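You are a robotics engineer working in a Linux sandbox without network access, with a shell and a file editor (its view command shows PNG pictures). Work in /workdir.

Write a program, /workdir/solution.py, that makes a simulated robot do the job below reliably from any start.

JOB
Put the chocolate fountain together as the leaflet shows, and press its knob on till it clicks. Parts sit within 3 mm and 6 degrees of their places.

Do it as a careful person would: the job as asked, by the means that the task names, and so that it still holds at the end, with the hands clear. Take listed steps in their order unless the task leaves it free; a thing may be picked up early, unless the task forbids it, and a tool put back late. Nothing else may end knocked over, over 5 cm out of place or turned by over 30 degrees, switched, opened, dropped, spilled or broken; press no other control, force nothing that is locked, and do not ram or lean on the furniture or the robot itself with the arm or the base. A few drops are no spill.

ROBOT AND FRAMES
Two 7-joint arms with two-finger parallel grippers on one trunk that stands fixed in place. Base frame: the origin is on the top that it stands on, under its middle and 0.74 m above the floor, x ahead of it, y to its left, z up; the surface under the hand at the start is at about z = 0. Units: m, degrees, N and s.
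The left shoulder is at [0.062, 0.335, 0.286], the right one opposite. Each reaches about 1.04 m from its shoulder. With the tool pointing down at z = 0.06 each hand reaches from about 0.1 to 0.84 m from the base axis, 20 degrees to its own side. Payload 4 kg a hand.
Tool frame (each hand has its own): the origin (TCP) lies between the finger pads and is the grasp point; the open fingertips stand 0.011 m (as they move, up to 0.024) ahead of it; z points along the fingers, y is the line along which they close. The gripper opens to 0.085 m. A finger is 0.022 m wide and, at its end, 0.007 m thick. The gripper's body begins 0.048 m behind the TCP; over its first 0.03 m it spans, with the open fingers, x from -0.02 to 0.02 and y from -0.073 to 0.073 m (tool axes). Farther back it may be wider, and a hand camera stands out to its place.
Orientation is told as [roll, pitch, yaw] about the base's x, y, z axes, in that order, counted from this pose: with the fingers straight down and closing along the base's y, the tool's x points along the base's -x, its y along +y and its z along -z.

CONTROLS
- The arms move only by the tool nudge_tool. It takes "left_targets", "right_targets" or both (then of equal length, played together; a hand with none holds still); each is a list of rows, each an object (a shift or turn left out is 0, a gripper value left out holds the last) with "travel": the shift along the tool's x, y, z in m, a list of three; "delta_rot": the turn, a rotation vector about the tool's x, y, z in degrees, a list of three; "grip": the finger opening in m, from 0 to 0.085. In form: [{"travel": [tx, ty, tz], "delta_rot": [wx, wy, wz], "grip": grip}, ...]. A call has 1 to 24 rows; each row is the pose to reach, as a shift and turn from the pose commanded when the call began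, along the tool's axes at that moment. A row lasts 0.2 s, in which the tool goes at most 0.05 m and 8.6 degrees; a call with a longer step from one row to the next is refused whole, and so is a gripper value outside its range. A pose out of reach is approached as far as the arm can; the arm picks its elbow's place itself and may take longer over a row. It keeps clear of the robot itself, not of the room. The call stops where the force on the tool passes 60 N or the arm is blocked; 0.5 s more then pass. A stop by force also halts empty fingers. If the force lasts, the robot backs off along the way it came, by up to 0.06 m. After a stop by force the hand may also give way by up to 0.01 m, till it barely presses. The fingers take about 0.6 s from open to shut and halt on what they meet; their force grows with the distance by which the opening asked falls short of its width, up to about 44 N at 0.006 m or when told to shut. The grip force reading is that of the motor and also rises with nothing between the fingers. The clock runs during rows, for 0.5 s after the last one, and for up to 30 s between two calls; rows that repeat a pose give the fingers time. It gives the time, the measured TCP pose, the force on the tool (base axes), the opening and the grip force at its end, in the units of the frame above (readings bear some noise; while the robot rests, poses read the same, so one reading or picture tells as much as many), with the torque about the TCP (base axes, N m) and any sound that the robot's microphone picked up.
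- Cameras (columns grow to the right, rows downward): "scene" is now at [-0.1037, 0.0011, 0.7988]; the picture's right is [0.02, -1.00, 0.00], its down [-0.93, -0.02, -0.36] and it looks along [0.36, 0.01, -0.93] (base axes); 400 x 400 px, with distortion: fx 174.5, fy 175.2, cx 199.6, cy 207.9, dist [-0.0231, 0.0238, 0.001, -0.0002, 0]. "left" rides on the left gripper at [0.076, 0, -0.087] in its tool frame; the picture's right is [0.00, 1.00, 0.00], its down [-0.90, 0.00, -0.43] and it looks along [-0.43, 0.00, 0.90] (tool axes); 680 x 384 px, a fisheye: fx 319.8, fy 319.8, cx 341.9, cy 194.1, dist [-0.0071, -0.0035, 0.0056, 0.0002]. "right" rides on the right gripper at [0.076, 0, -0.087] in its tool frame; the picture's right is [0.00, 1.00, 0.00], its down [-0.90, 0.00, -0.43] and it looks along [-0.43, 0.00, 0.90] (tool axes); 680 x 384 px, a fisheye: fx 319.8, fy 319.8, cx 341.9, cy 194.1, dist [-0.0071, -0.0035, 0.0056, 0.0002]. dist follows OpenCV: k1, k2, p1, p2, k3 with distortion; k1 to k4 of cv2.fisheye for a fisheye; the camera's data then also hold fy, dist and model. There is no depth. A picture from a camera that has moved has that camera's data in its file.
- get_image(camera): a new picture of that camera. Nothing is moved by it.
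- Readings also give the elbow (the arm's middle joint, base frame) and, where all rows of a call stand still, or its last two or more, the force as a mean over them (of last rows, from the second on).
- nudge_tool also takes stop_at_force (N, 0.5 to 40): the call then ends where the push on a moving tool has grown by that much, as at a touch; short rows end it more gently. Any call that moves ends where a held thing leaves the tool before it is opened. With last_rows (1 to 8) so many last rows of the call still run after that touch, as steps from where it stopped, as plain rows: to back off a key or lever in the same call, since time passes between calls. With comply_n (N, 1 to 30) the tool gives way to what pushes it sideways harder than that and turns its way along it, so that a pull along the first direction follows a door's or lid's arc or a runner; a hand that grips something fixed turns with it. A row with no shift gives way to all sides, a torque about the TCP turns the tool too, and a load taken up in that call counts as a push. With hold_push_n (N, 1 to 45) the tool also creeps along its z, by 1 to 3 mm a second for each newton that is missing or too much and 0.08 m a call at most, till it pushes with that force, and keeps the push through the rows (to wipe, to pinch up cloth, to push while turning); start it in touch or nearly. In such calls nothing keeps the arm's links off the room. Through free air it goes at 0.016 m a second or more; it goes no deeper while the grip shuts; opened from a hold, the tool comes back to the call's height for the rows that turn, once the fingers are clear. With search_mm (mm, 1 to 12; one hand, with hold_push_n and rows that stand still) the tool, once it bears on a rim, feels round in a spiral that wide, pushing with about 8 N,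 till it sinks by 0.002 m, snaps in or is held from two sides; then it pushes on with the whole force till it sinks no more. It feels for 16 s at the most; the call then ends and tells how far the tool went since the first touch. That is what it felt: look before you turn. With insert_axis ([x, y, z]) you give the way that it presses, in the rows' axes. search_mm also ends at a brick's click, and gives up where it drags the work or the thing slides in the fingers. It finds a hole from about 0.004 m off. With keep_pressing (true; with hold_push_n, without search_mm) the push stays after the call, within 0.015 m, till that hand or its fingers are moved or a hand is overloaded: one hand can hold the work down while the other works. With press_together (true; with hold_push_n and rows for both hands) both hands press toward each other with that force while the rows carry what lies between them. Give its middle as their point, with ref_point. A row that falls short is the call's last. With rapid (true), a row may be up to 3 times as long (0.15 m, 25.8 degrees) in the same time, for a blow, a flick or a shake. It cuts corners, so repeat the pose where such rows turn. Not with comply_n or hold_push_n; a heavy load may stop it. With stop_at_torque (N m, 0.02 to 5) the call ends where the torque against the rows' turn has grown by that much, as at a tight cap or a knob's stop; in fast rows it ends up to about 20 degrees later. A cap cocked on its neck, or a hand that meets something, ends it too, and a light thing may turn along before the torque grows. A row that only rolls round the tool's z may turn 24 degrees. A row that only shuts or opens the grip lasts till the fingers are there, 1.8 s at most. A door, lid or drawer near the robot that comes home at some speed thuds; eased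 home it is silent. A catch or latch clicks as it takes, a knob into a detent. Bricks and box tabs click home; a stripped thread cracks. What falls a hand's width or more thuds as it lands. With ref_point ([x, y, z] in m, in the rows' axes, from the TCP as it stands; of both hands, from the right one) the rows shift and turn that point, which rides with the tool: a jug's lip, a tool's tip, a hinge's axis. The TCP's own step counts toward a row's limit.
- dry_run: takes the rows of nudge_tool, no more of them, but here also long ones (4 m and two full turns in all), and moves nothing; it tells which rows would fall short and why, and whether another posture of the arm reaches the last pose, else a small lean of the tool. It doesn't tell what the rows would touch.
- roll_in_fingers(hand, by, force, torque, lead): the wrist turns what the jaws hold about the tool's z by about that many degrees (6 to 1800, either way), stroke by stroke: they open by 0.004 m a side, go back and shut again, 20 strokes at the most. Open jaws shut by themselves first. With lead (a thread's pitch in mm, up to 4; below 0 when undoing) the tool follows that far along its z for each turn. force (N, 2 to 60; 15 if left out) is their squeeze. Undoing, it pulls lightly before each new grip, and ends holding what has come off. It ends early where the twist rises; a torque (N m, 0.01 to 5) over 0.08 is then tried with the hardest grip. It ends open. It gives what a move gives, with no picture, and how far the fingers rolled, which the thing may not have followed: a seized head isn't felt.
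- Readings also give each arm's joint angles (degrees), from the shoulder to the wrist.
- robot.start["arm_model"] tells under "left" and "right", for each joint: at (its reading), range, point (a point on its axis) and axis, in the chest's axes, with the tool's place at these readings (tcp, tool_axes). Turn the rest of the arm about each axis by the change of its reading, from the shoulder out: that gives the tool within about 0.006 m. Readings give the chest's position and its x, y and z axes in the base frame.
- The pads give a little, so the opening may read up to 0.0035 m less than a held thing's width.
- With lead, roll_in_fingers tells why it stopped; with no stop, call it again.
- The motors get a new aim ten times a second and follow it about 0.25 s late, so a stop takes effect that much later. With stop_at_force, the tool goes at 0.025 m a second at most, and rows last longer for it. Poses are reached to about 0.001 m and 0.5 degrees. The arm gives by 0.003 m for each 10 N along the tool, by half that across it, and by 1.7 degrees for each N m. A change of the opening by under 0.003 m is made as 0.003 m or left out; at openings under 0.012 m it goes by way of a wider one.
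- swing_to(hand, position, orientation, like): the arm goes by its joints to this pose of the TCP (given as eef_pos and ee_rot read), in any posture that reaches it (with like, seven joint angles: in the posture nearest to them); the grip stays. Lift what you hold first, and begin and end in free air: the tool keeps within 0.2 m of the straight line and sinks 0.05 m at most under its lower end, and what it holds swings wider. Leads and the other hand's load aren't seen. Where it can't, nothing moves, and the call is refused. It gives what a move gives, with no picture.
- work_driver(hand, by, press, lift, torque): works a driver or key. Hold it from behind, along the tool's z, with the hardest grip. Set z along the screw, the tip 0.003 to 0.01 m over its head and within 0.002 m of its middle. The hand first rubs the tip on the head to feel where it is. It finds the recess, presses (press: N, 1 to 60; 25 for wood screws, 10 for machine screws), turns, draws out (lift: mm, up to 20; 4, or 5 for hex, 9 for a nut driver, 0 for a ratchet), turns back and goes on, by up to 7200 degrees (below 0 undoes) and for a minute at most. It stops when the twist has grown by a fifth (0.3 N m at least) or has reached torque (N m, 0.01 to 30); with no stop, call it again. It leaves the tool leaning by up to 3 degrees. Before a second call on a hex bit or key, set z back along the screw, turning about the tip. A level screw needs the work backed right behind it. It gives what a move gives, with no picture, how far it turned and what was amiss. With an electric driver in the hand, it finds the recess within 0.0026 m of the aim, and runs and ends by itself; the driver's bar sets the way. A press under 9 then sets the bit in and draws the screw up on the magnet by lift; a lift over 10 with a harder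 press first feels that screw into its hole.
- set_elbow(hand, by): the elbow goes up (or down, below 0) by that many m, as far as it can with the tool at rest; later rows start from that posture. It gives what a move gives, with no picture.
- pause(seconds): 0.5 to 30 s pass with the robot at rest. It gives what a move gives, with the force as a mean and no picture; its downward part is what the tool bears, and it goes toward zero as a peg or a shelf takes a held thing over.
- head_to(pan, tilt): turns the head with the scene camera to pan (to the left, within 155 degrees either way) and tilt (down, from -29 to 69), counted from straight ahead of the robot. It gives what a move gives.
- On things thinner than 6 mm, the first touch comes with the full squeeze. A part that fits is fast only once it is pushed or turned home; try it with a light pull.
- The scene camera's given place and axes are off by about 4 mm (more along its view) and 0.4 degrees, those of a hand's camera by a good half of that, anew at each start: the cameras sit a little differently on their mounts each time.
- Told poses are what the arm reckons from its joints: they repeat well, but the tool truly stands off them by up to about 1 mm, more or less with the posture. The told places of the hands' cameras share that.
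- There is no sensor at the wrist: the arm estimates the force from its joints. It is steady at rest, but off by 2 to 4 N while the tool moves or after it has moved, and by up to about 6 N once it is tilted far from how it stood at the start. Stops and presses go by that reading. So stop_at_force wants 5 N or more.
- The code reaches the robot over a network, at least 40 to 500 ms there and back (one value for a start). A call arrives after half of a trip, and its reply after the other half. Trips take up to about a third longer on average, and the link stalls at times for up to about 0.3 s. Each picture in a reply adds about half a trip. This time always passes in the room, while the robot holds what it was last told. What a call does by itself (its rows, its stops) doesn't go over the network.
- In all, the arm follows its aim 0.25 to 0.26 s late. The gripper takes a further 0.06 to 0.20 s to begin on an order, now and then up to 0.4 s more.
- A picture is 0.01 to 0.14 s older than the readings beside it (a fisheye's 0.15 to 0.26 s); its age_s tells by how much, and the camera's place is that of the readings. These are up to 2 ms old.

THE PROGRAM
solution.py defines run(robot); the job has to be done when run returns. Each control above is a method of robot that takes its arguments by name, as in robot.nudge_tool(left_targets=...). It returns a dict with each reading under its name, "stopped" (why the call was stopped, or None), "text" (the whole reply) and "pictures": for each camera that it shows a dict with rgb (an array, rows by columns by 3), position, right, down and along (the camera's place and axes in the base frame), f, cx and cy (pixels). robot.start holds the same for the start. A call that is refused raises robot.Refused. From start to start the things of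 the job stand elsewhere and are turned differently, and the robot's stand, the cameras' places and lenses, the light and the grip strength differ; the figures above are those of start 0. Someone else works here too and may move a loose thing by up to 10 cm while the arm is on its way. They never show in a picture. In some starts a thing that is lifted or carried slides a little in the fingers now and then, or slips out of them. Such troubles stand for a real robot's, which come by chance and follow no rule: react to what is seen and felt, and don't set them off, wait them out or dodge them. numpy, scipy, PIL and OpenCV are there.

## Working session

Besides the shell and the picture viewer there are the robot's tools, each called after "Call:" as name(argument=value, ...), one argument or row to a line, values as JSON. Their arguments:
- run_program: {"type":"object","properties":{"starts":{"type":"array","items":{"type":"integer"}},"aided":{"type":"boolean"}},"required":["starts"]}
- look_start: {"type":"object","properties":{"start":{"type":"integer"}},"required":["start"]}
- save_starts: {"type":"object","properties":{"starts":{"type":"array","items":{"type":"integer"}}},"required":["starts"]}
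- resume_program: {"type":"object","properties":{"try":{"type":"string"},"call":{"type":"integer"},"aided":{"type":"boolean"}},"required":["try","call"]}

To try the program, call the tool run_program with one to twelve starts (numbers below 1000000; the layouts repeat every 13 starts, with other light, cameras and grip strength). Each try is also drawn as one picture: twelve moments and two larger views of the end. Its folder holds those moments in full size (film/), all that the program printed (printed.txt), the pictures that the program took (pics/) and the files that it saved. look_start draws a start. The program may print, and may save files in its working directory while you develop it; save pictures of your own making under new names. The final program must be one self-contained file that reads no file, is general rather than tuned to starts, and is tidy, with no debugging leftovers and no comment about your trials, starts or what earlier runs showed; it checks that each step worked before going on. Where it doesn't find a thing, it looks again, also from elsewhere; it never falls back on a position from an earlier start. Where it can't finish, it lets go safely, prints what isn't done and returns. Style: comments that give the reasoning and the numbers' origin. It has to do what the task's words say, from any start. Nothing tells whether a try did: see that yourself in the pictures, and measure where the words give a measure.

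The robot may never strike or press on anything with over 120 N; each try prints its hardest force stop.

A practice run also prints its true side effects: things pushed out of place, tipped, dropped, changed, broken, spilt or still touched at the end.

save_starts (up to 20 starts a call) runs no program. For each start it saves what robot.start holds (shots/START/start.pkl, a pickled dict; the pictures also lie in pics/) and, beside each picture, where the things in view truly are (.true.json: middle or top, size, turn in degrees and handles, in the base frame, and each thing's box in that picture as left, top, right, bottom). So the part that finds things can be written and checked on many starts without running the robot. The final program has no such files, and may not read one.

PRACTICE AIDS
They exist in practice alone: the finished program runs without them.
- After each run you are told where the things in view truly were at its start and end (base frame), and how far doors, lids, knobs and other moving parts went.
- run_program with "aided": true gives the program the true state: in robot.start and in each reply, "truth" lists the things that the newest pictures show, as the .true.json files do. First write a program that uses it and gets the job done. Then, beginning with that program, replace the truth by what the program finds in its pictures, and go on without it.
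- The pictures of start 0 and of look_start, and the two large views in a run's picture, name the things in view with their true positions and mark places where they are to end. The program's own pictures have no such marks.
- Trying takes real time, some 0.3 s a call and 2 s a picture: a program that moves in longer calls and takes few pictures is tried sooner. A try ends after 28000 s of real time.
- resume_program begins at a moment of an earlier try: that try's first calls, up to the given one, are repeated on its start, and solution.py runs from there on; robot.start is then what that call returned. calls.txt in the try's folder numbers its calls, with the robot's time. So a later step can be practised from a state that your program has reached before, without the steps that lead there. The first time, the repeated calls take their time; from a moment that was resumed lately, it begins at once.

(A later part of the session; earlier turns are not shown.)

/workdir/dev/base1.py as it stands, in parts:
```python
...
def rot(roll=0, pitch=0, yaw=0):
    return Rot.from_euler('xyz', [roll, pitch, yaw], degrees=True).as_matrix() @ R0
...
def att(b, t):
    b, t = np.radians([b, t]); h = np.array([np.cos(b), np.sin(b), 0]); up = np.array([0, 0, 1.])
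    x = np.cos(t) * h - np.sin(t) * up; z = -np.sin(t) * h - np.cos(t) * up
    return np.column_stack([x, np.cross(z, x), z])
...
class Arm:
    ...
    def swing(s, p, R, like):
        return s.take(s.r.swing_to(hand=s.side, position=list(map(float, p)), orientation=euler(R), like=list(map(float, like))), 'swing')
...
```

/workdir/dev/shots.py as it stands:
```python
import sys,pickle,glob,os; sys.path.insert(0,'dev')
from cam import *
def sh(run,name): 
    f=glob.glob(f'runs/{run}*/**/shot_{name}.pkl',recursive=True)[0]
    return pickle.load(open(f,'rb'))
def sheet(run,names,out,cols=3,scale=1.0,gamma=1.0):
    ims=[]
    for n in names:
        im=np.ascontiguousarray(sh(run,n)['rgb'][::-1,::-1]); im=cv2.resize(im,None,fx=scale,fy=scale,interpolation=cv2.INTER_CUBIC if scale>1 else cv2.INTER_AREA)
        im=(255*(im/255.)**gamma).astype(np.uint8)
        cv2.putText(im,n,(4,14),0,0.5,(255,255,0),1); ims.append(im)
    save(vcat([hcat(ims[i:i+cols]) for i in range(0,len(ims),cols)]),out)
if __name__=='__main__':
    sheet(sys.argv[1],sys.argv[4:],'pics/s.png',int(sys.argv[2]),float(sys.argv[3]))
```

Call:
run_program(
  starts=[0],
  aided=true,
)

```text
start 0: the program ran to its end; ended at 128 s after 115 calls; force stops 0; side effects: none; picture: runs/004_start0/film.png
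truly, at the start (base frame, m): chocolate fountain base middle [0.225, 0.023, 0.056], turned -108.0 degrees; orange seal ring middle [0.155, 0.197, 0.015], turned -90.0 degrees; fountain basin middle [0.235, 0.352, 0.026], turned -90.0 degrees; auger middle [0.305, 0.197, 0.105], turned -90.0 degrees; fountain column middle [0.23, 0.197, 0.095], turned -90.0 degrees; spacer ring middle [0.155, -0.153, 0.021], turned -90.0 degrees; large tier middle [0.283, -0.188, 0.028], turned -90.0 degrees; spacer ring middle [0.155, -0.219, 0.021], turned -90.0 degrees; middle tier middle [0.295, -0.318, 0.028], turned -90.0 degrees; spacer ring middle [0.155, -0.285, 0.021], turned -90.0 degrees; small tier middle [0.227, -0.39, 0.028], turned -90.0 degrees; fountain crown middle [0.155, -0.353, 0.024], turned -90.0 degrees; auger knob middle [0.21, -0.288, 0.022], turned -90.0 degrees; leaflet middle [0.526, 0.033, 0.133], turned -84.0 degrees; checked napkin middle [0.498, -0.354, 0.022], its own corners [[0.587, -0.297, 0.001], [0.525, -0.405, 0.001], [0.519, -0.43, 0.001], [0.391, -0.235, 0.001]], 26% lying open; tiers board middle [0.235, -0.278, 0.005], turned -90.0 degrees
truly, at the end (base frame, m): chocolate fountain base middle [0.225, 0.023, 0.056], turned -108.0 degrees; orange seal ring middle [0.172, 0.243, 0.015], turned -91.0 degrees; fountain basin middle [0.225, 0.023, 0.096], turned -85.0 degrees; auger middle [0.225, 0.023, 0.189], turned -70.0 degrees; fountain column middle [0.231, 0.196, 0.095], turned -89.0 degrees; spacer ring middle [0.155, -0.153, 0.021], turned -90.0 degrees; large tier middle [0.283, -0.188, 0.028], turned -90.0 degrees; spacer ring middle [0.155, -0.219, 0.021], turned -90.0 degrees; middle tier middle [0.295, -0.318, 0.028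], turned -90.0 degrees; spacer ring middle [0.155, -0.285, 0.021], turned -90.0 degrees; small tier middle [0.227, -0.39, 0.028], turned -90.0 degrees; fountain crown middle [0.155, -0.353, 0.024], turned -90.0 degrees; auger knob middle [0.21, -0.288, 0.022], turned -90.0 degrees; tiers board middle [0.235, -0.278, 0.005], turned -90.0 degrees; checked napkin middle [0.498, -0.354, 0.022], its own corners [[0.587, -0.297, 0.001], [0.525, -0.405, 0.001], [0.519, -0.43, 0.001], [0.391, -0.235, 0.001]], 26% lying open; basin board middle [0.235, 0.302, 0.018], turned -90.0 degrees
ier', [0.283, -0.188, 0.028], 0), ('spacer ring', [0.155, -0.219, 0.021], 0), ('middle tier', [0.295, -0.318, 0.028], 0), ('spacer ring', [0.155, -0.285, 0.021], 0), ('small tier', [0.227, -0.39, 0.028], 0), ('fountain crown', [0.155, -0.353, 0.024], 0), ('auger knob', [0.21, -0.288, 0.022], 0), ('tiers board', [0.235, -0.278, 0.005], 0)]
l still t 121.4 [0.2244 0.0196 0.3085] [-0.2, 0.1, 20.1] F [1.1 1.2 9.5] w 0.0 36.3 J [ 35   8 -31  98   4  74  93]  ['the left tool went since the first touch: [0.0004, -0.0021, 0.0001]', 'stops so far: 2']
  foot at [0.225  0.0199 0.1397]
l go [0.2244 0.0196 0.2598] t 122.5 [0.2245 0.0188 0.3082] [-0.2, 0.0, 20.0] F [ 1.6  0.4 -0.1] w 0.0 35.2 J [ 35   9 -32  98   5  74  93] stopped in row 2 (left hand): the force on the tool changed by as much as was asked; the commanded pose now lies on the row's line, as far along as the tool got ['stops so far: 2', "stopped in row 2 (left hand): the force on the tool changed by as much as was asked; the commanded pose now lies on the row's line, as far along as the tool got"]
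  foot at [0.2251 0.0191 0.1394] [('chocolate fountain base', [0.225, 0.023, 0.056], 0), ('orange seal ring', [0.172, 0.243, 0.015], 0), ('fountain basin', [0.225, 0.023, 0.096], 0), ('auger', [0.225, 0.023, 0.189], 0), ('fountain column', [0.231, 0.196, 0.095], 0), ('spacer ring', [0.155, -0.153, 0.021], 0), ('large tier', [0.283, -0.188, 0.028], 0), ('spacer ring', [0.155, -0.219, 0.021], 0), ('middle tier', [0.295, -0.318, 0.028], 0), ('spacer ring', [0.155, -0.285, 0.021], 0), ('small tier', [0.227, -0.39, 0.028], 0), ('fountain crown', [0.155, -0.353, 0.024], 0), ('auger knob', [0.21, -0.288, 0.022], 0), ('tiers board', [0.235, -0.278, 0.005], 0)]
l still t 123.7 [0.2241 0.0203 0.3088] [0.2, -0.1, 20.0] F [ 1.8  0.8 -0.5] w 0.0497 0.1 J [ 35   9 -32  98   5  75  93]  ['stops so far: 2']
l go [0.2241 0.0201 0.3588] t 124.7 [0.2242 0.02   0.3585] [-0.3, 0.0, 20.0] F [ 1.5  0.1 -0.9] w 0.0497 0.2 J [ 34   7 -32  91   4  83  94]  ['stops so far: 2']
  == column [('chocolate fountain base', [0.225, 0.023, 0.056], 0), ('fountain basin', [0.225, 0.023, 0.096], 0), ('auger', [0.225, 0.023, 0.189], 0)]
l go [0.2242 0.02   0.365 ] t 125.5 [0.2241 0.0198 0.3651] [0.3, 0.3, 20.0] F [ 2.5 -0.2 -1.2] w 0.0497 0.1 J [ 34   7 -32  89   4  85  94]  ['stops so far: 2']
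l go [0.3  0.3  0.36] t 128.2 [0.3009 0.2994 0.3598] [-0.2, 20.0, 39.9] F [ 0.6 -0.1  1.6] w 0.0497 0.1 J [ -2   2   5  98 -11  97 148]  ['stops so far: 2']
```

```bash
cd /workdir; cat > dev/pr.sh <<'EOF'
#!/bin/bash
# compact view of a run's print
sed -E -e "s/\[\('choc.*//; s/\['stops so far: [0-9]+'\]//; s/'stops so far: [0-9]+',?//; s/the force on the tool changed by as much as was asked; the commanded pose now lies on the row's line, as far along as the tool got/FORCE/g; s/ +/ /g" runs/$1*/printed.txt | cut -c1-${2:-200}
EOF
chmod +x dev/pr.sh; dev/pr.sh 004 170 | awk 'NR<14 || NR>24' | head -90; python3 dev/shots.py 004 3 0.8 seal_pre seal_at basin_pre basin_grip basin_hover basin_down auger_pre auger_grip auger_hover auger_down column_pre column_grip
```

```text
l init t 0.0 [0.3736 0.0488 0.3172] [0.0, 0.0, 0.0] F [0. 0. 0.] w 0.0851 0.1 J [ 24 18 -25 86 8 79 131] 
r init t 0.0 [ 0.3794 -0.3892 0.363 ] [0.0, 0.0, -0.1] F [0. 0. 0.] w 0.0851 0.0 J [102 -35 70 96 33 96 148] 
l swing t 2.0 [0.3957 0.1573 0.3263] [-0.6, 0.2, 5.4] F [0.5 0.3 0.1] w 0.0851 0.0 J [ 6 11 -25 92 4 78 143] stopped (left hand): the arm was blocked; the commanded pose 
r swing t 7.1 [ 0.2499 -0.1 0.3002] [-0.2, -0.2, -9.9] F [ 1.3 -0.7 -0.4] w 0.0851 0.1 J [ 31 0 -20 108 0 72 119] 
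r go [0.155 0.197 0.3002] t 9.9 [0.1558 0.1972 0.3014] [0.3, 0.3, -0.2] F [ 2.1 -0.8 -0.1] w 0.0623 0.0 J [ 64 35 -30 63 16 85 89] 
r go [0.155 0.197 0.0836] t 11.4 [0.1559 0.1968 0.084 ] [0.0, -0.2, -0.1] F [ 1.7 -0.6 -0.2] w 0.0623 0.1 J [ 66 46 -24 84 22 54 83] 
r go [0.155 0.197 0.0836] t 12.9 [0.155 0.1971 0.0834] [0.0, -0.2, 0.4] F [ 2. -0.8 0.5] w 0.0619 0.0 J [ 66 47 -24 84 22 54 84] 
r go [0.155 0.197 0.0336] t 15.6 [0.1542 0.1989 0.0373] [0.5, 0.2, -0.1] F [ 1.6 -0.9 6. ] w 0.0626 1.9 J [ 66 50 -23 86 24 48 82] 
r go [0.155 0.197 0.0336] t 16.3 [0.1541 0.1997 0.0366] [0.7, 0.0, 0.0] F [0.3 0.2 9.2] w 0.0633 3.4 J [ 67 50 -23 86 24 47 82] 
r go [0.155 0.197 0.0336] t 17.1 [0.1544 0.1992 0.0367] [0.6, -0.2, 0.2] F [ 0.2 2.1 13.9] w 0.0637 5.6 J [ 67 50 -23 86 24 47 82] 
r go [0.155 0.197 0.0336] t 17.8 [0.1545 0.1994 0.0365] [0.5, 0.1, 0.1] F [-1. 4.4 17.5] w 0.0644 7.5 J [ 66 51 -23 86 24 48 82] 
r still t 18.9 [0.1543 0.2031 0.0412] [1.1, -0.2, 0.1] F [-1.2 6.6 22.6] w 0.0427 7.7 J [ 67 50 -23 86 24 47 82] 
r go [0.1543 0.2031 0.0712] t 19.9 [0.1565 0.1917 0.0535] [-2.6, 0.3, -0.3] F [ 0.9 -0.7 -1.2] w 0.0413 0.1 J [ 66 50 -24 84 23 54 83] 
r go [ 0.3 -0.3 0.3] t 33.8 [ 0.2988 -0.3001 0.3009] [-0.1, 19.8, -20.4] F [ 1.8 1. -0.5] w 0.0619 0.0 J [ -7 6 -6 105 -6 88 161] 
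l go [0.2398 0.356 0.3263] t 34.9 [0.3688 0.1902 0.327 ] [-1.5, 5.4, 10.5] F [1. 0.2 0.9] w 0.0605 0.1 J [ 1 8 -23 95 -1 81 146] stopped in row 3 (left hand): the arm was
l go [0.2398 0.356 0.0927] t 37.0 [0.2388 0.3553 0.093 ] [0.2, 35.1, 40.2] F [0.5 1.8 0.8] w 0.0605 0.0 J [-34 34 -13 125 -4 55 164] 
l go [0.2398 0.356 0.0927] t 37.8 [0.2406 0.3564 0.0921] [0.2, 35.0, 40.1] F [0.8 2.2 1.1] w 0.0605 0.1 J [-35 34 -15 125 -3 55 163] 
l go [0.2398 0.356 0.0927] t 38.5 [0.2394 0.3555 0.0932] [-0.3, 35.2, 39.8] F [0.9 3. 0.9] w 0.0605 0.0 J [-37 35 -17 125 -2 55 162] 
l go [0.2398 0.356 0.0427] t 41.2 [0.2403 0.356 0.0426] [0.2, 35.0, 40.1] F [0.8 1.2 1.5] w 0.0605 0.0 J [-39 44 -20 126 3 46 157] 
l go [0.2398 0.356 0.0427] t 41.9 [0.2404 0.356 0.0427] [0.2, 35.0, 40.1] F [0.8 1.3 1.6] w 0.0605 0.1 J [-39 44 -20 126 3 46 157] 
l go [0.2398 0.356 0.0427] t 42.7 [0.2394 0.3561 0.0429] [-0.2, 34.6, 39.9] F [0.9 1.2 1. ] w 0.0605 0.0 J [-39 43 -20 126 3 46 157] 
l go [0.2398 0.356 0.0427] t 43.4 [0.2394 0.3562 0.0429] [-0.3, 35.3, 39.8] F [0.5 1. 1. ] w 0.0605 0.1 J [-39 44 -20 126 3 46 157] 
l still t 45.2 [0.2396 0.3563 0.0429] [-0.3, 35.3, 39.8] F [0.6 1.6 1.1] w 0.0409 43.8 J [-39 44 -20 126 3 46 157] 
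l go [0.2396 0.3563 0.0729] t 46.2 [0.2397 0.356 0.0728] [0.1, 35.0, 40.1] F [ 1.4 0.7 -1.7] w 0.0409 43.4 J [-40 39 -22 125 2 51 157] 
l go [0.2396 0.3563 0.2579] t 47.8 [0.2391 0.3565 0.2573] [0.2, 35.0, 40.1] F [ 1.7 1.8 -1.9] w 0.0409 43.4 J [-47 15 -28 113 -6 87 160] 
l go [0.2292 0.0277 0.2579] t 50.1 [0.229 0.0282 0.2584] [0.1, 34.9, 44.9] F [ 1.1 2. -1.4] w 0.0409 43.8 J [ -5 18 -45 113 -26 61 110] 
l go [0.2292 0.0277 0.1569] t 51.4 [0.2296 0.0274 0.1571] [-0.3, 35.0, 45.0] F [ 0.3 1.5 -0.3] w 0.0409 43.3 J [ 0 30 -42 122 -23 41 115] 
l go [0.2292 0.0277 0.1569] t 52.1 [0.2299 0.0272 0.1573] [-0.3, 35.0, 45.0] F [ 0.4 1.5 -0.3] w 0.0409 43.7 J [ 0 30 -42 122 -23 41 115] 
l go [0.2292 0.0277 0.1569] t 52.9 [0.2282 0.0277 0.1561] [0.3, 35.0, 44.9] F [-0.2 2.1 -0.6] w 0.0409 44.0 J [ 0 31 -42 121 -22 42 114] 
l go [0.2292 0.0277 0.1089] t 55.7 [0.2293 0.0272 0.1126] [-0.3, 35.2, 44.5] F [-0.5 1.4 0.9] w 0.0409 43.8 J [ 1 38 -41 124 -21 33 117] stopped in row 5 (left hand): FOR
 foot at [0.2251 0.0225 0.0797] 
l still t 56.9 [0.2293 0.0274 0.1126] [-0.2, 35.2, 45.0] F [-0.2 1.2 2.1] w 0.0598 0.1 J [ 1 38 -41 124 -21 33 117] 
l go [0.2455 0.0438 0.1553] t 57.9 [0.2458 0.0443 0.1561] [0.1, 34.8, 45.2] F [0.7 0.5 0.4] w 0.0598 0.0 J [ -4 31 -42 120 -21 44 116] 
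 == basin 
l go [0.2458 0.0443 0.25 ] t 59.1 [0.2462 0.0437 0.2498] [0.2, 34.8, 45.1] F [0.4 1.8 0.7] w 0.0598 0.0 J [ -8 20 -46 112 -23 62 111] 
l go [0.305 0.197 0.25 ] t 61.3 [0.3048 0.1974 0.2485] [-0.2, 0.2, -0.4] F [ 0.5 0.9 -0.1] w 0.0399 0.1 J [-18 2 -47 117 1 62 151] 
l go [0.305 0.197 0.2517] t 62.1 [0.3055 0.1972 0.2521] [-0.2, 0.1, 0.2] F [ 1.3 0.6 -0.5] w 0.0399 0.0 J [-18 2 -47 116 1 62 151] 
l go [0.305 0.197 0.2517] t 63.0 [0.3048 0.1964 0.2518] [0.2, -0.2, 0.1] F [1.7 0.6 1.1] w 0.0399 0.0 J [-18 2 -47 116 2 62 150] 
l go [0.305 0.197 0.2517] t 63.7 [0.305 0.1964 0.2518] [0.2, -0.1, 0.2] F [1.3 0. 1.4] w 0.0399 0.0 J [-18 2 -47 116 2 62 150] 
l go [0.305 0.197 0.2017] t 66.3 [0.3048 0.197 0.2013] [-0.3, -0.1, -0.4] F [ 0.2 -1. 1.8] w 0.0399 0.1 J [-15 8 -47 123 7 52 144] 
l go [0.305 0.197 0.2017] t 67.1 [0.3049 0.1977 0.2015] [0.0, 0.2, 0.1] F [0.5 0.2 1.5] w 0.0399 0.0 J [-15 8 -47 123 7 52 144] 
l go [0.305 0.197 0.2017] t 67.8 [0.305 0.1967 0.2015] [0.0, 0.2, 0.1] F [0.4 0.8 1.3] w 0.0399 0.0 J [-14 8 -47 123 7 52 143] 
l still t 69.1 [0.3059 0.1968 0.2027] [0.1, 0.1, 0.1] F [0. 1.4 2.7] w 0.008 43.4 J [-14 8 -47 122 7 53 143] 
l go [0.3059 0.1968 0.2327] t 70.1 [0.3053 0.1965 0.2326] [-0.1, 0.0, 0.1] F [ 1.5 0. -2.1] w 0.008 44.1 J [-17 4 -47 119 3 58 148] 
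l go [0.3059 0.1968 0.3927] t 71.5 [0.3053 0.1967 0.3919] [-0.1, 0.0, 0.1] F [ 0.7 0.2 -0.6] w 0.008 43.5 J [-19 -5 -42 94 -4 90 158] 
l go [0.2259 0.0231 0.3927] t 73.4 [0.2253 0.0227 0.3925] [0.3, -0.1, 19.6] F [ 1.2 1. -0.4] w 0.008 44.1 J [ 20 9 -49 84 7 90 91] 
l go [0.2259 0.0231 0.3167] t 74.4 [0.2255 0.0239 0.3166] [-0.3, -0.1, 20.2] F [ 1.3 0.6 -0.6] w 0.008 43.5 J [ 20 10 -49 98 8 76 90] 
l go [0.2259 0.0231 0.3167] t 75.1 [0.2262 0.0242 0.3166] [0.4, 0.3, 19.7] F [1.1 0.1 0.2] w 0.008 43.7 J [ 20 11 -49 97 8 77 90] 
l go [0.2259 0.0231 0.3167] t 75.9 [0.2264 0.0215 0.3166] [-0.5, -0.2, 20.3] F [ 1.3 -0.6 0.4] w 0.008 44.2 J [ 20 10 -49 97 8 76 89] 
l go [0.2259 0.0231 0.2837] t 78.1 [0.226 0.0235 0.2866] [-0.1, -0.1, 20.0] F [1.4 0.5 3.5] w 0.008 43.7 J [ 21 12 -49 102 9 71 88] stopped in row 4 (left hand): FORCE [ 
 foot at [0.2251 0.0234 0.0939] 
l still t 79.3 [0.226 0.0235 0.2866] [-0.1, -0.1, 20.0] F [1.5 0.5 3.1] w 0.0403 0.1 J [ 21 12 -49 102 9 71 88] 
l go [0.2259 0.0235 0.3366] t 80.3 [0.2258 0.024 0.337 ] [0.3, 0.2, 20.0] F [2.4 0.4 0.5] w 0.0403 0.0 J [ 20 10 -49 94 7 80 91] 
 == auger 
l go [0.2258 0.024 0.337 ] t 81.1 [0.2254 0.0238 0.3367] [0.2, -0.3, 19.9] F [ 1.7 0.2 -0.4] w 0.0403 0.0 J [ 20 10 -49 94 8 80 90] 
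l go [0.23 0.197 0.3367] t 82.9 [0.2295 0.1971 0.3364] [-0.6, -0.1, 0.1] F [ 0.7 -0.8 -0.9] w 0.0504 0.1 J [ 21 -14 -12 112 -3 81 148] 
l go [0.23 0.197 0.2286] t 84.1 [0.2299 0.1972 0.2284] [0.4, 0.3, -0.1] F [1.9 0.6 0.3] w 0.0504 0.1 J [ 22 -6 -14 128 -2 59 145] 
l go [0.23 0.197 0.1786] t 86.8 [0.2302 0.1969 0.1781] [0.0, -0.2, -0.2] F [0.7 0.6 0.9] w 0.0504 0.0 J [ 22 -1 -15 135 0 46 143] 
l go [0.23 0.197 0.1786] t 87.5 [0.2306 0.1971 0.1793] [0.0, 0.2, 0.3] F [1.1 0. 1.4] w 0.0504 0.0 J [ 22 -1 -15 135 -1 46 143] 
l go [0.23 0.197 0.1786] t 88.2 [0.2302 0.197 0.178 ] [0.0, -0.2, -0.2] F [1. 0.1 1.8] w 0.0504 0.0 J [ 22 -1 -15 135 0 46 143] 
l go [0.23 0.197 0.1786] t 89.0 [0.2296 0.1969 0.1791] [0.0, 0.1, 0.2] F [ 1.7 -0.1 1.5] w 0.0504 0.0 J [ 22 -1 -15 135 0 46 143] 
l still t 90.7 [0.2293 0.1969 0.1788] [0.0, 0.1, 0.1] F [ 1.4 -0.4 1.7] w 0.0318 43.5 J [ 22 -1 -15 135 0 46 143] 
l go [0.2293 0.1969 0.2088] t 91.8 [0.2296 0.197 0.2092] [0.0, 0.1, 0.2] F [1.5 0.9 1.1] w 0.0325 0.0 J [ 22 -5 -14 131 -2 54 145] 
l go [0.2293 0.1969 0.4688] t 92.4 [0.2294 0.1973 0.2202] [0.0, 0.1, 0.1] F [1.9 0. 0.1] w 0.0 35.4 J [ 22 -6 -14 130 -2 56 145] stopped in row 1 (left hand): the held th
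l go [0.2244 0.0227 0.4688] t 94.4 [0.224 0.0232 0.4684] [0.1, -0.1, 20.2] F [0.9 0.1 1.1] w 0.0 35.1 J [ 36 8 -31 70 4 104 94] 
l go [0.2244 0.0227 0.4658] t 95.2 [0.2242 0.022 0.4662] [0.1, -0.1, 20.1] F [ 0.9 -0.6 1.9] w 0.0 35.0 J [ 36 8 -31 70 4 103 94] 
l go [0.2244 0.0227 0.4658] t 96.0 [0.2251 0.0228 0.466 ] [-0.4, 0.1, 19.6] F [ 0.4 -0.8 1.3] w 0.0 35.2 J [ 36 7 -31 71 4 103 95] 
l go [0.2244 0.0227 0.4658] t 96.7 [0.2239 0.0226 0.4661] [0.1, -0.1, 20.1] F [ 0.5 -0.6 1.1] w 0.0 35.7 J [ 36 8 -31 70 4 103 94] 
l go [0.2244 0.0227 0.2598] t 104.2 [0.2244 0.0225 0.3082] [0.1, -0.1, 20.1] F [-0.1 0.9 0.4] w 0.0 35.5 J [ 35 8 -31 99 4 74 93] stopped in row 18 (left hand): FORCE [ "
 foot at [0.225 0.0228 0.1394] 
l still t 121.4 [0.2244 0.0196 0.3085] [-0.2, 0.1, 20.1] F [1.1 1.2 9.5] w 0.0 36.3 J [ 35 8 -31 98 4 74 93] ['the left tool went since the first touch: [0.0004, -0.0021,
 foot at [0.225 0.0199 0.1397]
l go [0.2244 0.0196 0.2598] t 122.5 [0.2245 0.0188 0.3082] [-0.2, 0.0, 20.0] F [ 1.6 0.4 -0.1] w 0.0 35.2 J [ 35 9 -32 98 5 74 93] stopped in row 2 (left hand): FORCE [ "
 foot at [0.2251 0.0191 0.1394] 
l still t 123.7 [0.2241 0.0203 0.3088] [0.2, -0.1, 20.0] F [ 1.8 0.8 -0.5] w 0.0497 0.1 J [ 35 9 -32 98 5 75 93] 
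l go [0.2241 0.0201 0.3588] t 124.7 [0.2242 0.02 0.3585] [-0.3, 0.0, 20.0] F [ 1.5 0.1 -0.9] w 0.0497 0.2 J [ 34 7 -32 91 4 83 94] 
 == column 
l go [0.2242 0.02 0.365 ] t 125.5 [0.2241 0.0198 0.3651] [0.3, 0.3, 20.0] F [ 2.5 -0.2 -1.2] w 0.0497 0.1 J [ 34 7 -32 89 4 85 94] 
l go [0.3 0.3 0.36] t 128.2 [0.3009 0.2994 0.3598] [-0.2, 20.0, 39.9] F [ 0.6 -0.1 1.6] w 0.0497 0.1 J [ -2 2 5 98 -11 97 148] 
```

View /workdir/pics/s.png

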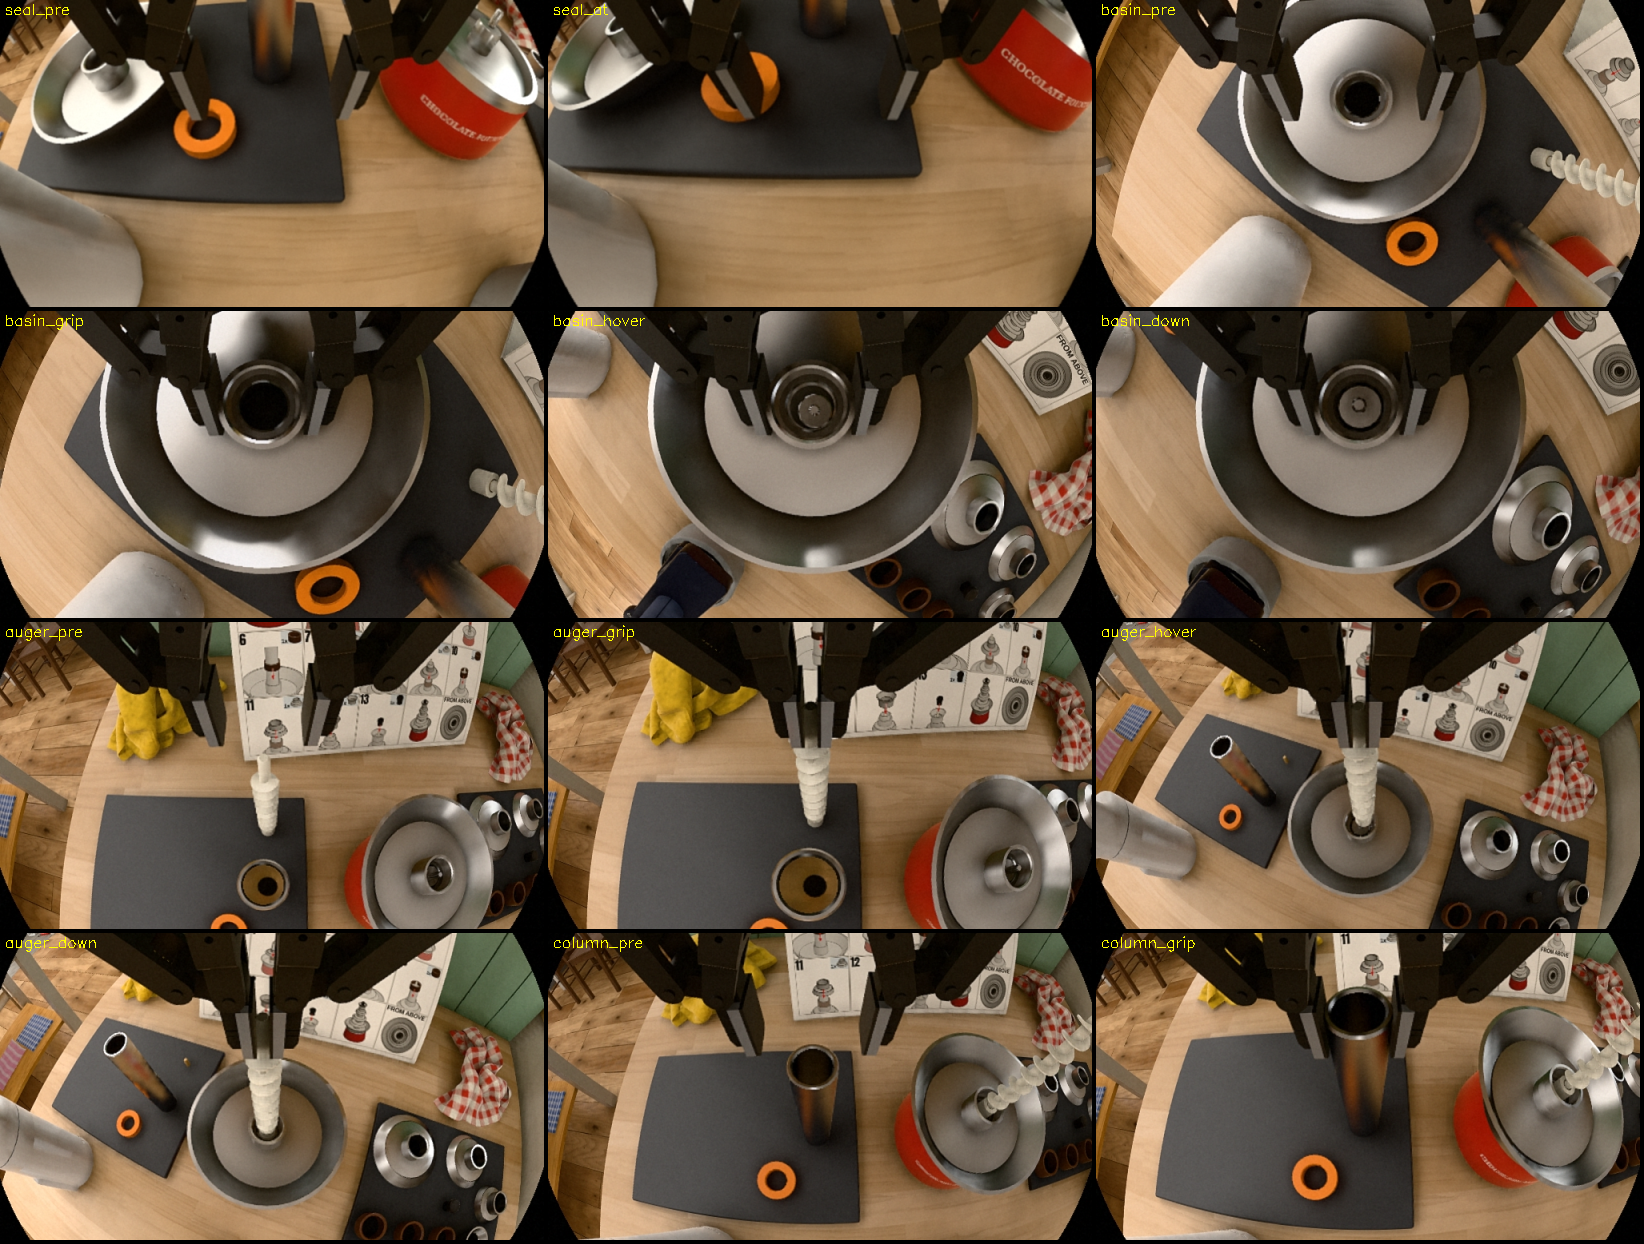

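```bash
cd /workdir; grep -o "stopped.\{0,400\}" runs/004_start0/printed.txt | grep -v FORCE | cut -c1-420 | head -12 | grep -v "changed by" ; cat dev/base1.py > solution.py; cat >> solution.py <<'EOF'
def run(robot):
    L = Arm(robot, 'left'); R = Arm(robot, 'right')
    def head(p, t, n):
        robot.head_to(pan=p, tilt=t); o = robot.get_image(camera='scene'); pickle.dump(dict(o['pictures']['scene']), open('shot_%s.pkl' % n, 'wb'))
    head(0, 0, 'h0'); head(-60, 25, 'h1'); head(60, 25, 'h2'); head(0, 35, 'h3')
    L.swing([0.33, 0.36, 0.32], att(200, 0), [-30, 10, -40, 105, 0, 75, 140]); print(L.last['text']); head(0, 10, 'h4')
    L.swing([0.33, 0.36, 0.32], att(200, 0), [-30, 10, -40, 105, 0, 75, 140]); head(0, 10, 'h5')
    R.swing([0.22, 0.0, 0.3], att(135, -40), [20, 10, -30, 105, 0, 75, 120])
    # commanded-pose tracking
    p0 = np.array([0.22, 0, 0.3]); Q = att(135, -40); c = np.zeros(3)
    def step(d, n=1, hold=0):
        d = np.array(d, float) / 1000
        rows = [dict(travel=list(map(float, Q.T @ d * k / n))) for k in range(1, n + 1)]
        o = robot.nudge_tool(right_targets=rows + rows[-1:] * hold); c[:] += d
        p, Rm = np.array(o['right_eef_pos']), rot(*o['right_ee_rot'])
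        print('step', d * 1000, n, hold, 'err', ((p - p0 - c) * 1000).round(1), Rot.from_matrix(Rm @ Q.T).as_rotvec(degrees=True).round(1), o['right_contact_force'])
    for _ in range(3): step([0, 0, 0])
    for _ in range(6): step([0.3, 0, 0])
    for _ in range(6): step([-0.3, 0, 0])
    for _ in range(4): step([0, 1, 0])
    for _ in range(4): step([0, -1, 0])
    for _ in range(4): step([0, 0, -3])
    for _ in range(4): step([0, 0, -10], 4)
    for _ in range(3): step([0, 0, -10], 4, 4)
    step([0, 0, 82], 3); step([0, 0, 0], 1, 5); step([0, 0, -40], 1); step([0, 0, 0], 1, 5)
    for _ in range(6): step([0, 0, -1])
EOF
```

```text
stopped (left hand): the arm was blocked; the commanded pose is now the measured one ['the left forearm leant on something, up to 18 N', 'stops so far: 1', 'stopped (left hand): the arm was blocked; the commanded pose is now the measured one']
stopped in row 3 (left hand): the arm was blocked; the commanded pose is now the measured one ['the left forearm leant on something, up to 23 N', 'stops so far: 2', 'stopped in row 3 (left hand): the arm was blocked; the commanded pose is now the measured one']
stopped in row 1 (left hand): the held thing left the tool; the commanded pose is now the measured one ['stops so far: 2', 'stopped in row 1 (left hand): the held thing left the tool; the commanded pose is now the measured one']
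```

Call:
run_program(
  starts=[0],
  aided=true,
)

```text
start 0: the program ran to its end; ended at 63 s after 59 calls; force stops 0; side effects: none; picture: runs/005_start0/film.png
truly, at the start (base frame, m): chocolate fountain base middle [0.225, 0.023, 0.056], turned -108.0 degrees; orange seal ring middle [0.155, 0.197, 0.015], turned -90.0 degrees; fountain basin middle [0.235, 0.352, 0.026], turned -90.0 degrees; auger middle [0.305, 0.197, 0.105], turned -90.0 degrees; fountain column middle [0.23, 0.197, 0.095], turned -90.0 degrees; spacer ring middle [0.155, -0.153, 0.021], turned -90.0 degrees; large tier middle [0.283, -0.188, 0.028], turned -90.0 degrees; spacer ring middle [0.155, -0.219, 0.021], turned -90.0 degrees; middle tier middle [0.295, -0.318, 0.028], turned -90.0 degrees; spacer ring middle [0.155, -0.285, 0.021], turned -90.0 degrees; small tier middle [0.227, -0.39, 0.028], turned -90.0 degrees; fountain crown middle [0.155, -0.353, 0.024], turned -90.0 degrees; auger knob middle [0.21, -0.288, 0.022], turned -90.0 degrees; leaflet middle [0.526, 0.033, 0.133], turned -84.0 degrees; checked napkin middle [0.498, -0.354, 0.022], its own corners [[0.587, -0.297, 0.001], [0.525, -0.405, 0.001], [0.519, -0.43, 0.001], [0.391, -0.235, 0.001]], 26% lying open; tiers board middle [0.235, -0.278, 0.005], turned -90.0 degrees
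truly, at the end (base frame, m): chocolate fountain base middle [0.225, 0.023, 0.056], turned -108.0 degrees; orange seal ring middle [0.155, 0.197, 0.015], turned -90.0 degrees; fountain basin middle [0.235, 0.352, 0.026], turned -90.0 degrees; auger middle [0.305, 0.197, 0.105], turned -90.0 degrees; fountain column middle [0.23, 0.197, 0.095], turned -90.0 degrees; spacer ring middle [0.155, -0.153, 0.021], turned -90.0 degrees; large tier middle [0.283, -0.188, 0.028], turned -90.0 degrees; spacer ring middle [0.155, -0.219, 0.021], turned -90.0 degrees; middle tier middle [0.295, -0.318, 0.028], turned -90.0 degrees; spacer ring middle [0.155, -0.285, 0.021], turned -90.0 degrees; small tier middle [0.227, -0.39, 0.028], turned -90.0 degrees; fountain crown middle [0.155, -0.353, 0.024], turned -90.0 degrees; auger knob middle [0.21, -0.288, 0.022], turned -90.0 degrees; basin board middle [0.235, 0.302, 0.018], turned -90.0 degrees; yellow t-shirt middle [0.513, 0.391, 0.032], its own corners (two of the hem, then the upper outer ends) [[0.434, 0.387, 0.001], [0.506, 0.395, 0.001], [0.562, 0.293, 0.001], [0.459, 0.468, 0.001]], the middle of its top edge [0.597, 0.369, 0.005], 21% lying open; leaflet middle [0.526, 0.033, 0.133], turned -84.0 degrees
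 0.   0. ] 1 0 err [ 0.3  0.4 -0.3] [-0.1 -0.1 -0. ] [0.2, 0.9, -3.0]
step [-0.3  0.   0. ] 1 0 err [ 0.6  0.4 -0.3] [-0.1 -0.1 -0. ] [0.2, 0.9, -2.9]
step [-0.3  0.   0. ] 1 0 err [-0.1  0.6 -0.2] [-0.1 -0.1 -0. ] [0.3, 0.8, -3.2]
step [0. 1. 0.] 1 0 err [-0.1 -0.5 -0.2] [-0.1 -0.1 -0. ] [0.4, 0.9, -3.2]
step [0. 1. 0.] 1 0 err [ 0.1  0.1 -0.2] [-0.1 -0.1 -0. ] [1.0, 1.0, -3.0]
step [0. 1. 0.] 1 0 err [-0.1  0.1 -0.4] [-0.1 -0.1 -0. ] [0.8, 1.1, -2.7]
step [0. 1. 0.] 1 0 err [-0.2  0.2 -0.2] [-0.1 -0.1 -0. ] [0.8, 0.9, -2.9]
step [ 0. -1.  0.] 1 0 err [-0.3  0.1 -0.4] [-0.1 -0.1 -0. ] [1.2, 1.2, -2.9]
step [ 0. -1.  0.] 1 0 err [-0.1 -0.3 -0.3] [-0.1 -0.1 -0. ] [1.4, 1.2, -3.0]
step [ 0. -1.  0.] 1 0 err [-0.3  0.1 -0.3] [-0.1 -0.1 -0. ] [1.2, 1.1, -2.8]
step [ 0. -1.  0.] 1 0 err [-0.3  0.1 -0.4] [-0.1 -0.1 -0. ] [1.2, 1.0, -3.0]
step [ 0.  0. -3.] 1 0 err [-0.   0.2 -0. ] [-0.1 -0.1 -0. ] [1.0, 1.1, -3.1]
step [ 0.  0. -3.] 1 0 err [-0.2  0.3  0.3] [-0.1 -0.1 -0. ] [1.2, 1.0, -3.0]
step [ 0.  0. -3.] 1 0 err [-0.1  0.  -0. ] [-0.1 -0.  -0. ] [1.0, 0.4, -2.7]
step [ 0.  0. -3.] 1 0 err [-0.1  0.2  0.5] [-0.1 -0.1 -0. ] [1.0, 0.4, -2.7]
step [  0.   0. -10.] 4 0 err [0.3 0.3 0. ] [-0.1 -0.1 -0. ] [1.2, 0.5, -0.9]
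step [  0.   0. -10.] 4 0 err [-0.4  0.2 -0.1] [-0.1 -0.  -0. ] [0.8, 0.2, -0.7]
step [  0.   0. -10.] 4 0 err [-0.3  0.  -0.5] [-0.1 -0.1 -0. ] [0.7, -0.4, -1.3]
step [  0.   0. -10.] 4 0 err [-0.4  0.2  0.2] [-0.1 -0.1 -0. ] [0.6, 0.2, -1.3]
step [  0.   0. -10.] 4 4 err [-0.1  0.2  0. ] [-0.1 -0.1 -0. ] [1.3, 0.4, -1.5]
step [  0.   0. -10.] 4 4 err [-0.  -0.   0.4] [-0.1 -0.1 -0. ] [1.4, -0.5, -1.3]
step [  0.   0. -10.] 4 4 err [-0.3  0.   0. ] [-0.1 -0.1 -0. ] [1.8, 0.7, -0.8]
step [ 0.  0. 82.] 3 0 err [-0.5  0.1  0.2] [-0.2 -0.3 -0.1] [0.3, 0.7, -1.5]
step [0. 0. 0.] 1 5 err [-0.5  0.2  0.1] [-0.1 -0.1 -0. ] [0.4, 0.8, -1.6]
step [  0.   0. -40.] 1 0 err [-0.7  0.4  0.3] [-0.1 -0.   0.1] [0.1, 1.2, -1.6]
step [0. 0. 0.] 1 5 err [-0.3  0.4  0.1] [-0.1 -0.1 -0. ] [0.2, 1.4, -2.4]
step [ 0.  0. -1.] 1 0 err [-0.5  0.3  0. ] [-0.1 -0.1 -0. ] [0.1, 1.2, -1.9]
step [ 0.  0. -1.] 1 0 err [-0.6  0.4 -0.1] [-0.1 -0.1 -0. ] [0.2, 1.2, -2.0]
step [ 0.  0. -1.] 1 0 err [-0.6  0.4 -0.2] [-0.1 -0.1 -0. ] [0.5, 1.2, -1.9]
step [ 0.  0. -1.] 1 0 err [-0.5  0.4 -0.4] [-0.1 -0.1 -0. ] [0.5, 1.1, -1.7]
step [ 0.  0. -1.] 1 0 err [-0.9  0.2 -0.3] [-0.1 -0.1 -0. ] [0.4, 1.1, -1.6]
step [ 0.  0. -1.] 1 0 err [-0.5  0.  -0.5] [-0.1 -0.1 -0. ] [-0.1, 1.2, -1.7]
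```

```bash
cd /workdir; dev/pr.sh 005 260 | grep -v "^\(left_\|right_\|chest\|head\|t:\)"; python3 dev/shots.py 005 3 1.2 h0 h1 h2 h3 h4 h5
```

```text
l init t 0.0 [0.3736 0.0488 0.3172] [0.0, 0.0, 0.0] F [0. 0. 0.] w 0.0851 0.1 J [ 24 18 -25 86 8 79 131] 
r init t 0.0 [ 0.3794 -0.3892 0.363 ] [0.0, 0.0, -0.1] F [0. 0. 0.] w 0.0851 0.0 J [102 -35 70 96 33 96 148] 
l swing t 11.8 [0.3297 0.3602 0.32 ] [-0.1, -0.2, 20.1] F [ 1.2 -0.1 0.4] w 0.0851 0.1 J [-40 -5 -31 108 -2 76 171] 
l swing t 14.1 [0.3299 0.3599 0.3199] [0.0, -0.2, 20.0] F [ 1.2 -0.2 0.4] w 0.0851 0.0 J [-40 -5 -31 108 -2 76 170] 
r swing t 21.0 [0.2199 0.0005 0.3001] [0.0, 39.8, -45.0] F [ 0. 0.9 -2.6] w 0.0851 0.0 J [ -3 17 -44 108 -31 67 109] 
step [0. 0. 0.] 1 0 err [0. 0.4 0. ] [-0.1 -0.1 -0. ] [0.0, 0.9, -2.6]
step [0. 0. 0.] 1 0 err [0. 0.4 0. ] [-0.1 -0.1 -0. ] [0.0, 0.9, -2.6]
step [0. 0. 0.] 1 0 err [0. 0.4 0. ] [-0.1 -0.1 -0. ] [0.0, 0.9, -2.5]
step [0.3 0. 0. ] 1 0 err [-0.3 0.4 0. ] [-0.1 -0.1 -0. ] [0.0, 0.9, -2.5]
step [0.3 0. 0. ] 1 0 err [0.2 0.4 0.1] [-0.1 -0.1 -0. ] [-0.3, 1.0, -2.7]
step [0.3 0. 0. ] 1 0 err [-0.1 0.4 0. ] [-0.1 -0.1 -0. ] [-0.3, 1.0, -2.7]
step [0.3 0. 0. ] 1 0 err [-0.5 0.4 0.1] [-0.1 -0.1 -0. ] [-0.3, 0.9, -2.7]
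step [0.3 0. 0. ] 1 0 err [-0.7 0.4 0.1] [-0.1 -0.1 -0. ] [-0.3, 1.0, -2.7]
step [0.3 0. 0. ] 1 0 err [ 0.2 0.5 -0.2] [-0.1 -0.1 -0. ] [-0.1, 1.1, -2.7]
step [-0.3 0. 0. ] 1 0 err [ 0.4 0.5 -0.2] [-0.1 -0.1 -0. ] [-0.2, 1.1, -2.7]
step [-0.3 0. 0. ] 1 0 err [-0.3 0.5 -0.3] [-0.1 -0.1 -0. ] [0.1, 1.0, -2.9]
step [-0.3 0. 0. ] 1 0 err [ 0. 0.4 -0.3] [-0.1 -0.1 -0. ] [0.2, 1.0, -2.9]
step [-0.3 0. 0. ] 1 0 err [ 0.3 0.4 -0.3] [-0.1 -0.1 -0. ] [0.2, 0.9, -3.0]
step [-0.3 0. 0. ] 1 0 err [ 0.6 0.4 -0.3] [-0.1 -0.1 -0. ] [0.2, 0.9, -2.9]
step [-0.3 0. 0. ] 1 0 err [-0.1 0.6 -0.2] [-0.1 -0.1 -0. ] [0.3, 0.8, -3.2]
step [0. 1. 0.] 1 0 err [-0.1 -0.5 -0.2] [-0.1 -0.1 -0. ] [0.4, 0.9, -3.2]
step [0. 1. 0.] 1 0 err [ 0.1 0.1 -0.2] [-0.1 -0.1 -0. ] [1.0, 1.0, -3.0]
step [0. 1. 0.] 1 0 err [-0.1 0.1 -0.4] [-0.1 -0.1 -0. ] [0.8, 1.1, -2.7]
step [0. 1. 0.] 1 0 err [-0.2 0.2 -0.2] [-0.1 -0.1 -0. ] [0.8, 0.9, -2.9]
step [ 0. -1. 0.] 1 0 err [-0.3 0.1 -0.4] [-0.1 -0.1 -0. ] [1.2, 1.2, -2.9]
step [ 0. -1. 0.] 1 0 err [-0.1 -0.3 -0.3] [-0.1 -0.1 -0. ] [1.4, 1.2, -3.0]
step [ 0. -1. 0.] 1 0 err [-0.3 0.1 -0.3] [-0.1 -0.1 -0. ] [1.2, 1.1, -2.8]
step [ 0. -1. 0.] 1 0 err [-0.3 0.1 -0.4] [-0.1 -0.1 -0. ] [1.2, 1.0, -3.0]
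step [ 0. 0. -3.] 1 0 err [-0. 0.2 -0. ] [-0.1 -0.1 -0. ] [1.0, 1.1, -3.1]
step [ 0. 0. -3.] 1 0 err [-0.2 0.3 0.3] [-0.1 -0.1 -0. ] [1.2, 1.0, -3.0]
step [ 0. 0. -3.] 1 0 err [-0.1 0. -0. ] [-0.1 -0. -0. ] [1.0, 0.4, -2.7]
step [ 0. 0. -3.] 1 0 err [-0.1 0.2 0.5] [-0.1 -0.1 -0. ] [1.0, 0.4, -2.7]
step [ 0. 0. -10.] 4 0 err [0.3 0.3 0. ] [-0.1 -0.1 -0. ] [1.2, 0.5, -0.9]
step [ 0. 0. -10.] 4 0 err [-0.4 0.2 -0.1] [-0.1 -0. -0. ] [0.8, 0.2, -0.7]
step [ 0. 0. -10.] 4 0 err [-0.3 0. -0.5] [-0.1 -0.1 -0. ] [0.7, -0.4, -1.3]
step [ 0. 0. -10.] 4 0 err [-0.4 0.2 0.2] [-0.1 -0.1 -0. ] [0.6, 0.2, -1.3]
step [ 0. 0. -10.] 4 4 err [-0.1 0.2 0. ] [-0.1 -0.1 -0. ] [1.3, 0.4, -1.5]
step [ 0. 0. -10.] 4 4 err [-0. -0. 0.4] [-0.1 -0.1 -0. ] [1.4, -0.5, -1.3]
step [ 0. 0. -10.] 4 4 err [-0.3 0. 0. ] [-0.1 -0.1 -0. ] [1.8, 0.7, -0.8]
step [ 0. 0. 82.] 3 0 err [-0.5 0.1 0.2] [-0.2 -0.3 -0.1] [0.3, 0.7, -1.5]
step [0. 0. 0.] 1 5 err [-0.5 0.2 0.1] [-0.1 -0.1 -0. ] [0.4, 0.8, -1.6]
step [ 0. 0. -40.] 1 0 err [-0.7 0.4 0.3] [-0.1 -0. 0.1] [0.1, 1.2, -1.6]
step [0. 0. 0.] 1 5 err [-0.3 0.4 0.1] [-0.1 -0.1 -0. ] [0.2, 1.4, -2.4]
step [ 0. 0. -1.] 1 0 err [-0.5 0.3 0. ] [-0.1 -0.1 -0. ] [0.1, 1.2, -1.9]
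step [ 0. 0. -1.] 1 0 err [-0.6 0.4 -0.1] [-0.1 -0.1 -0. ] [0.2, 1.2, -2.0]
step [ 0. 0. -1.] 1 0 err [-0.6 0.4 -0.2] [-0.1 -0.1 -0. ] [0.5, 1.2, -1.9]
step [ 0. 0. -1.] 1 0 err [-0.5 0.4 -0.4] [-0.1 -0.1 -0. ] [0.5, 1.1, -1.7]
step [ 0. 0. -1.] 1 0 err [-0.9 0.2 -0.3] [-0.1 -0.1 -0. ] [0.4, 1.1, -1.6]
step [ 0. 0. -1.] 1 0 err [-0.5 0. -0.5] [-0.1 -0.1 -0. ] [-0.1, 1.2, -1.7]
```

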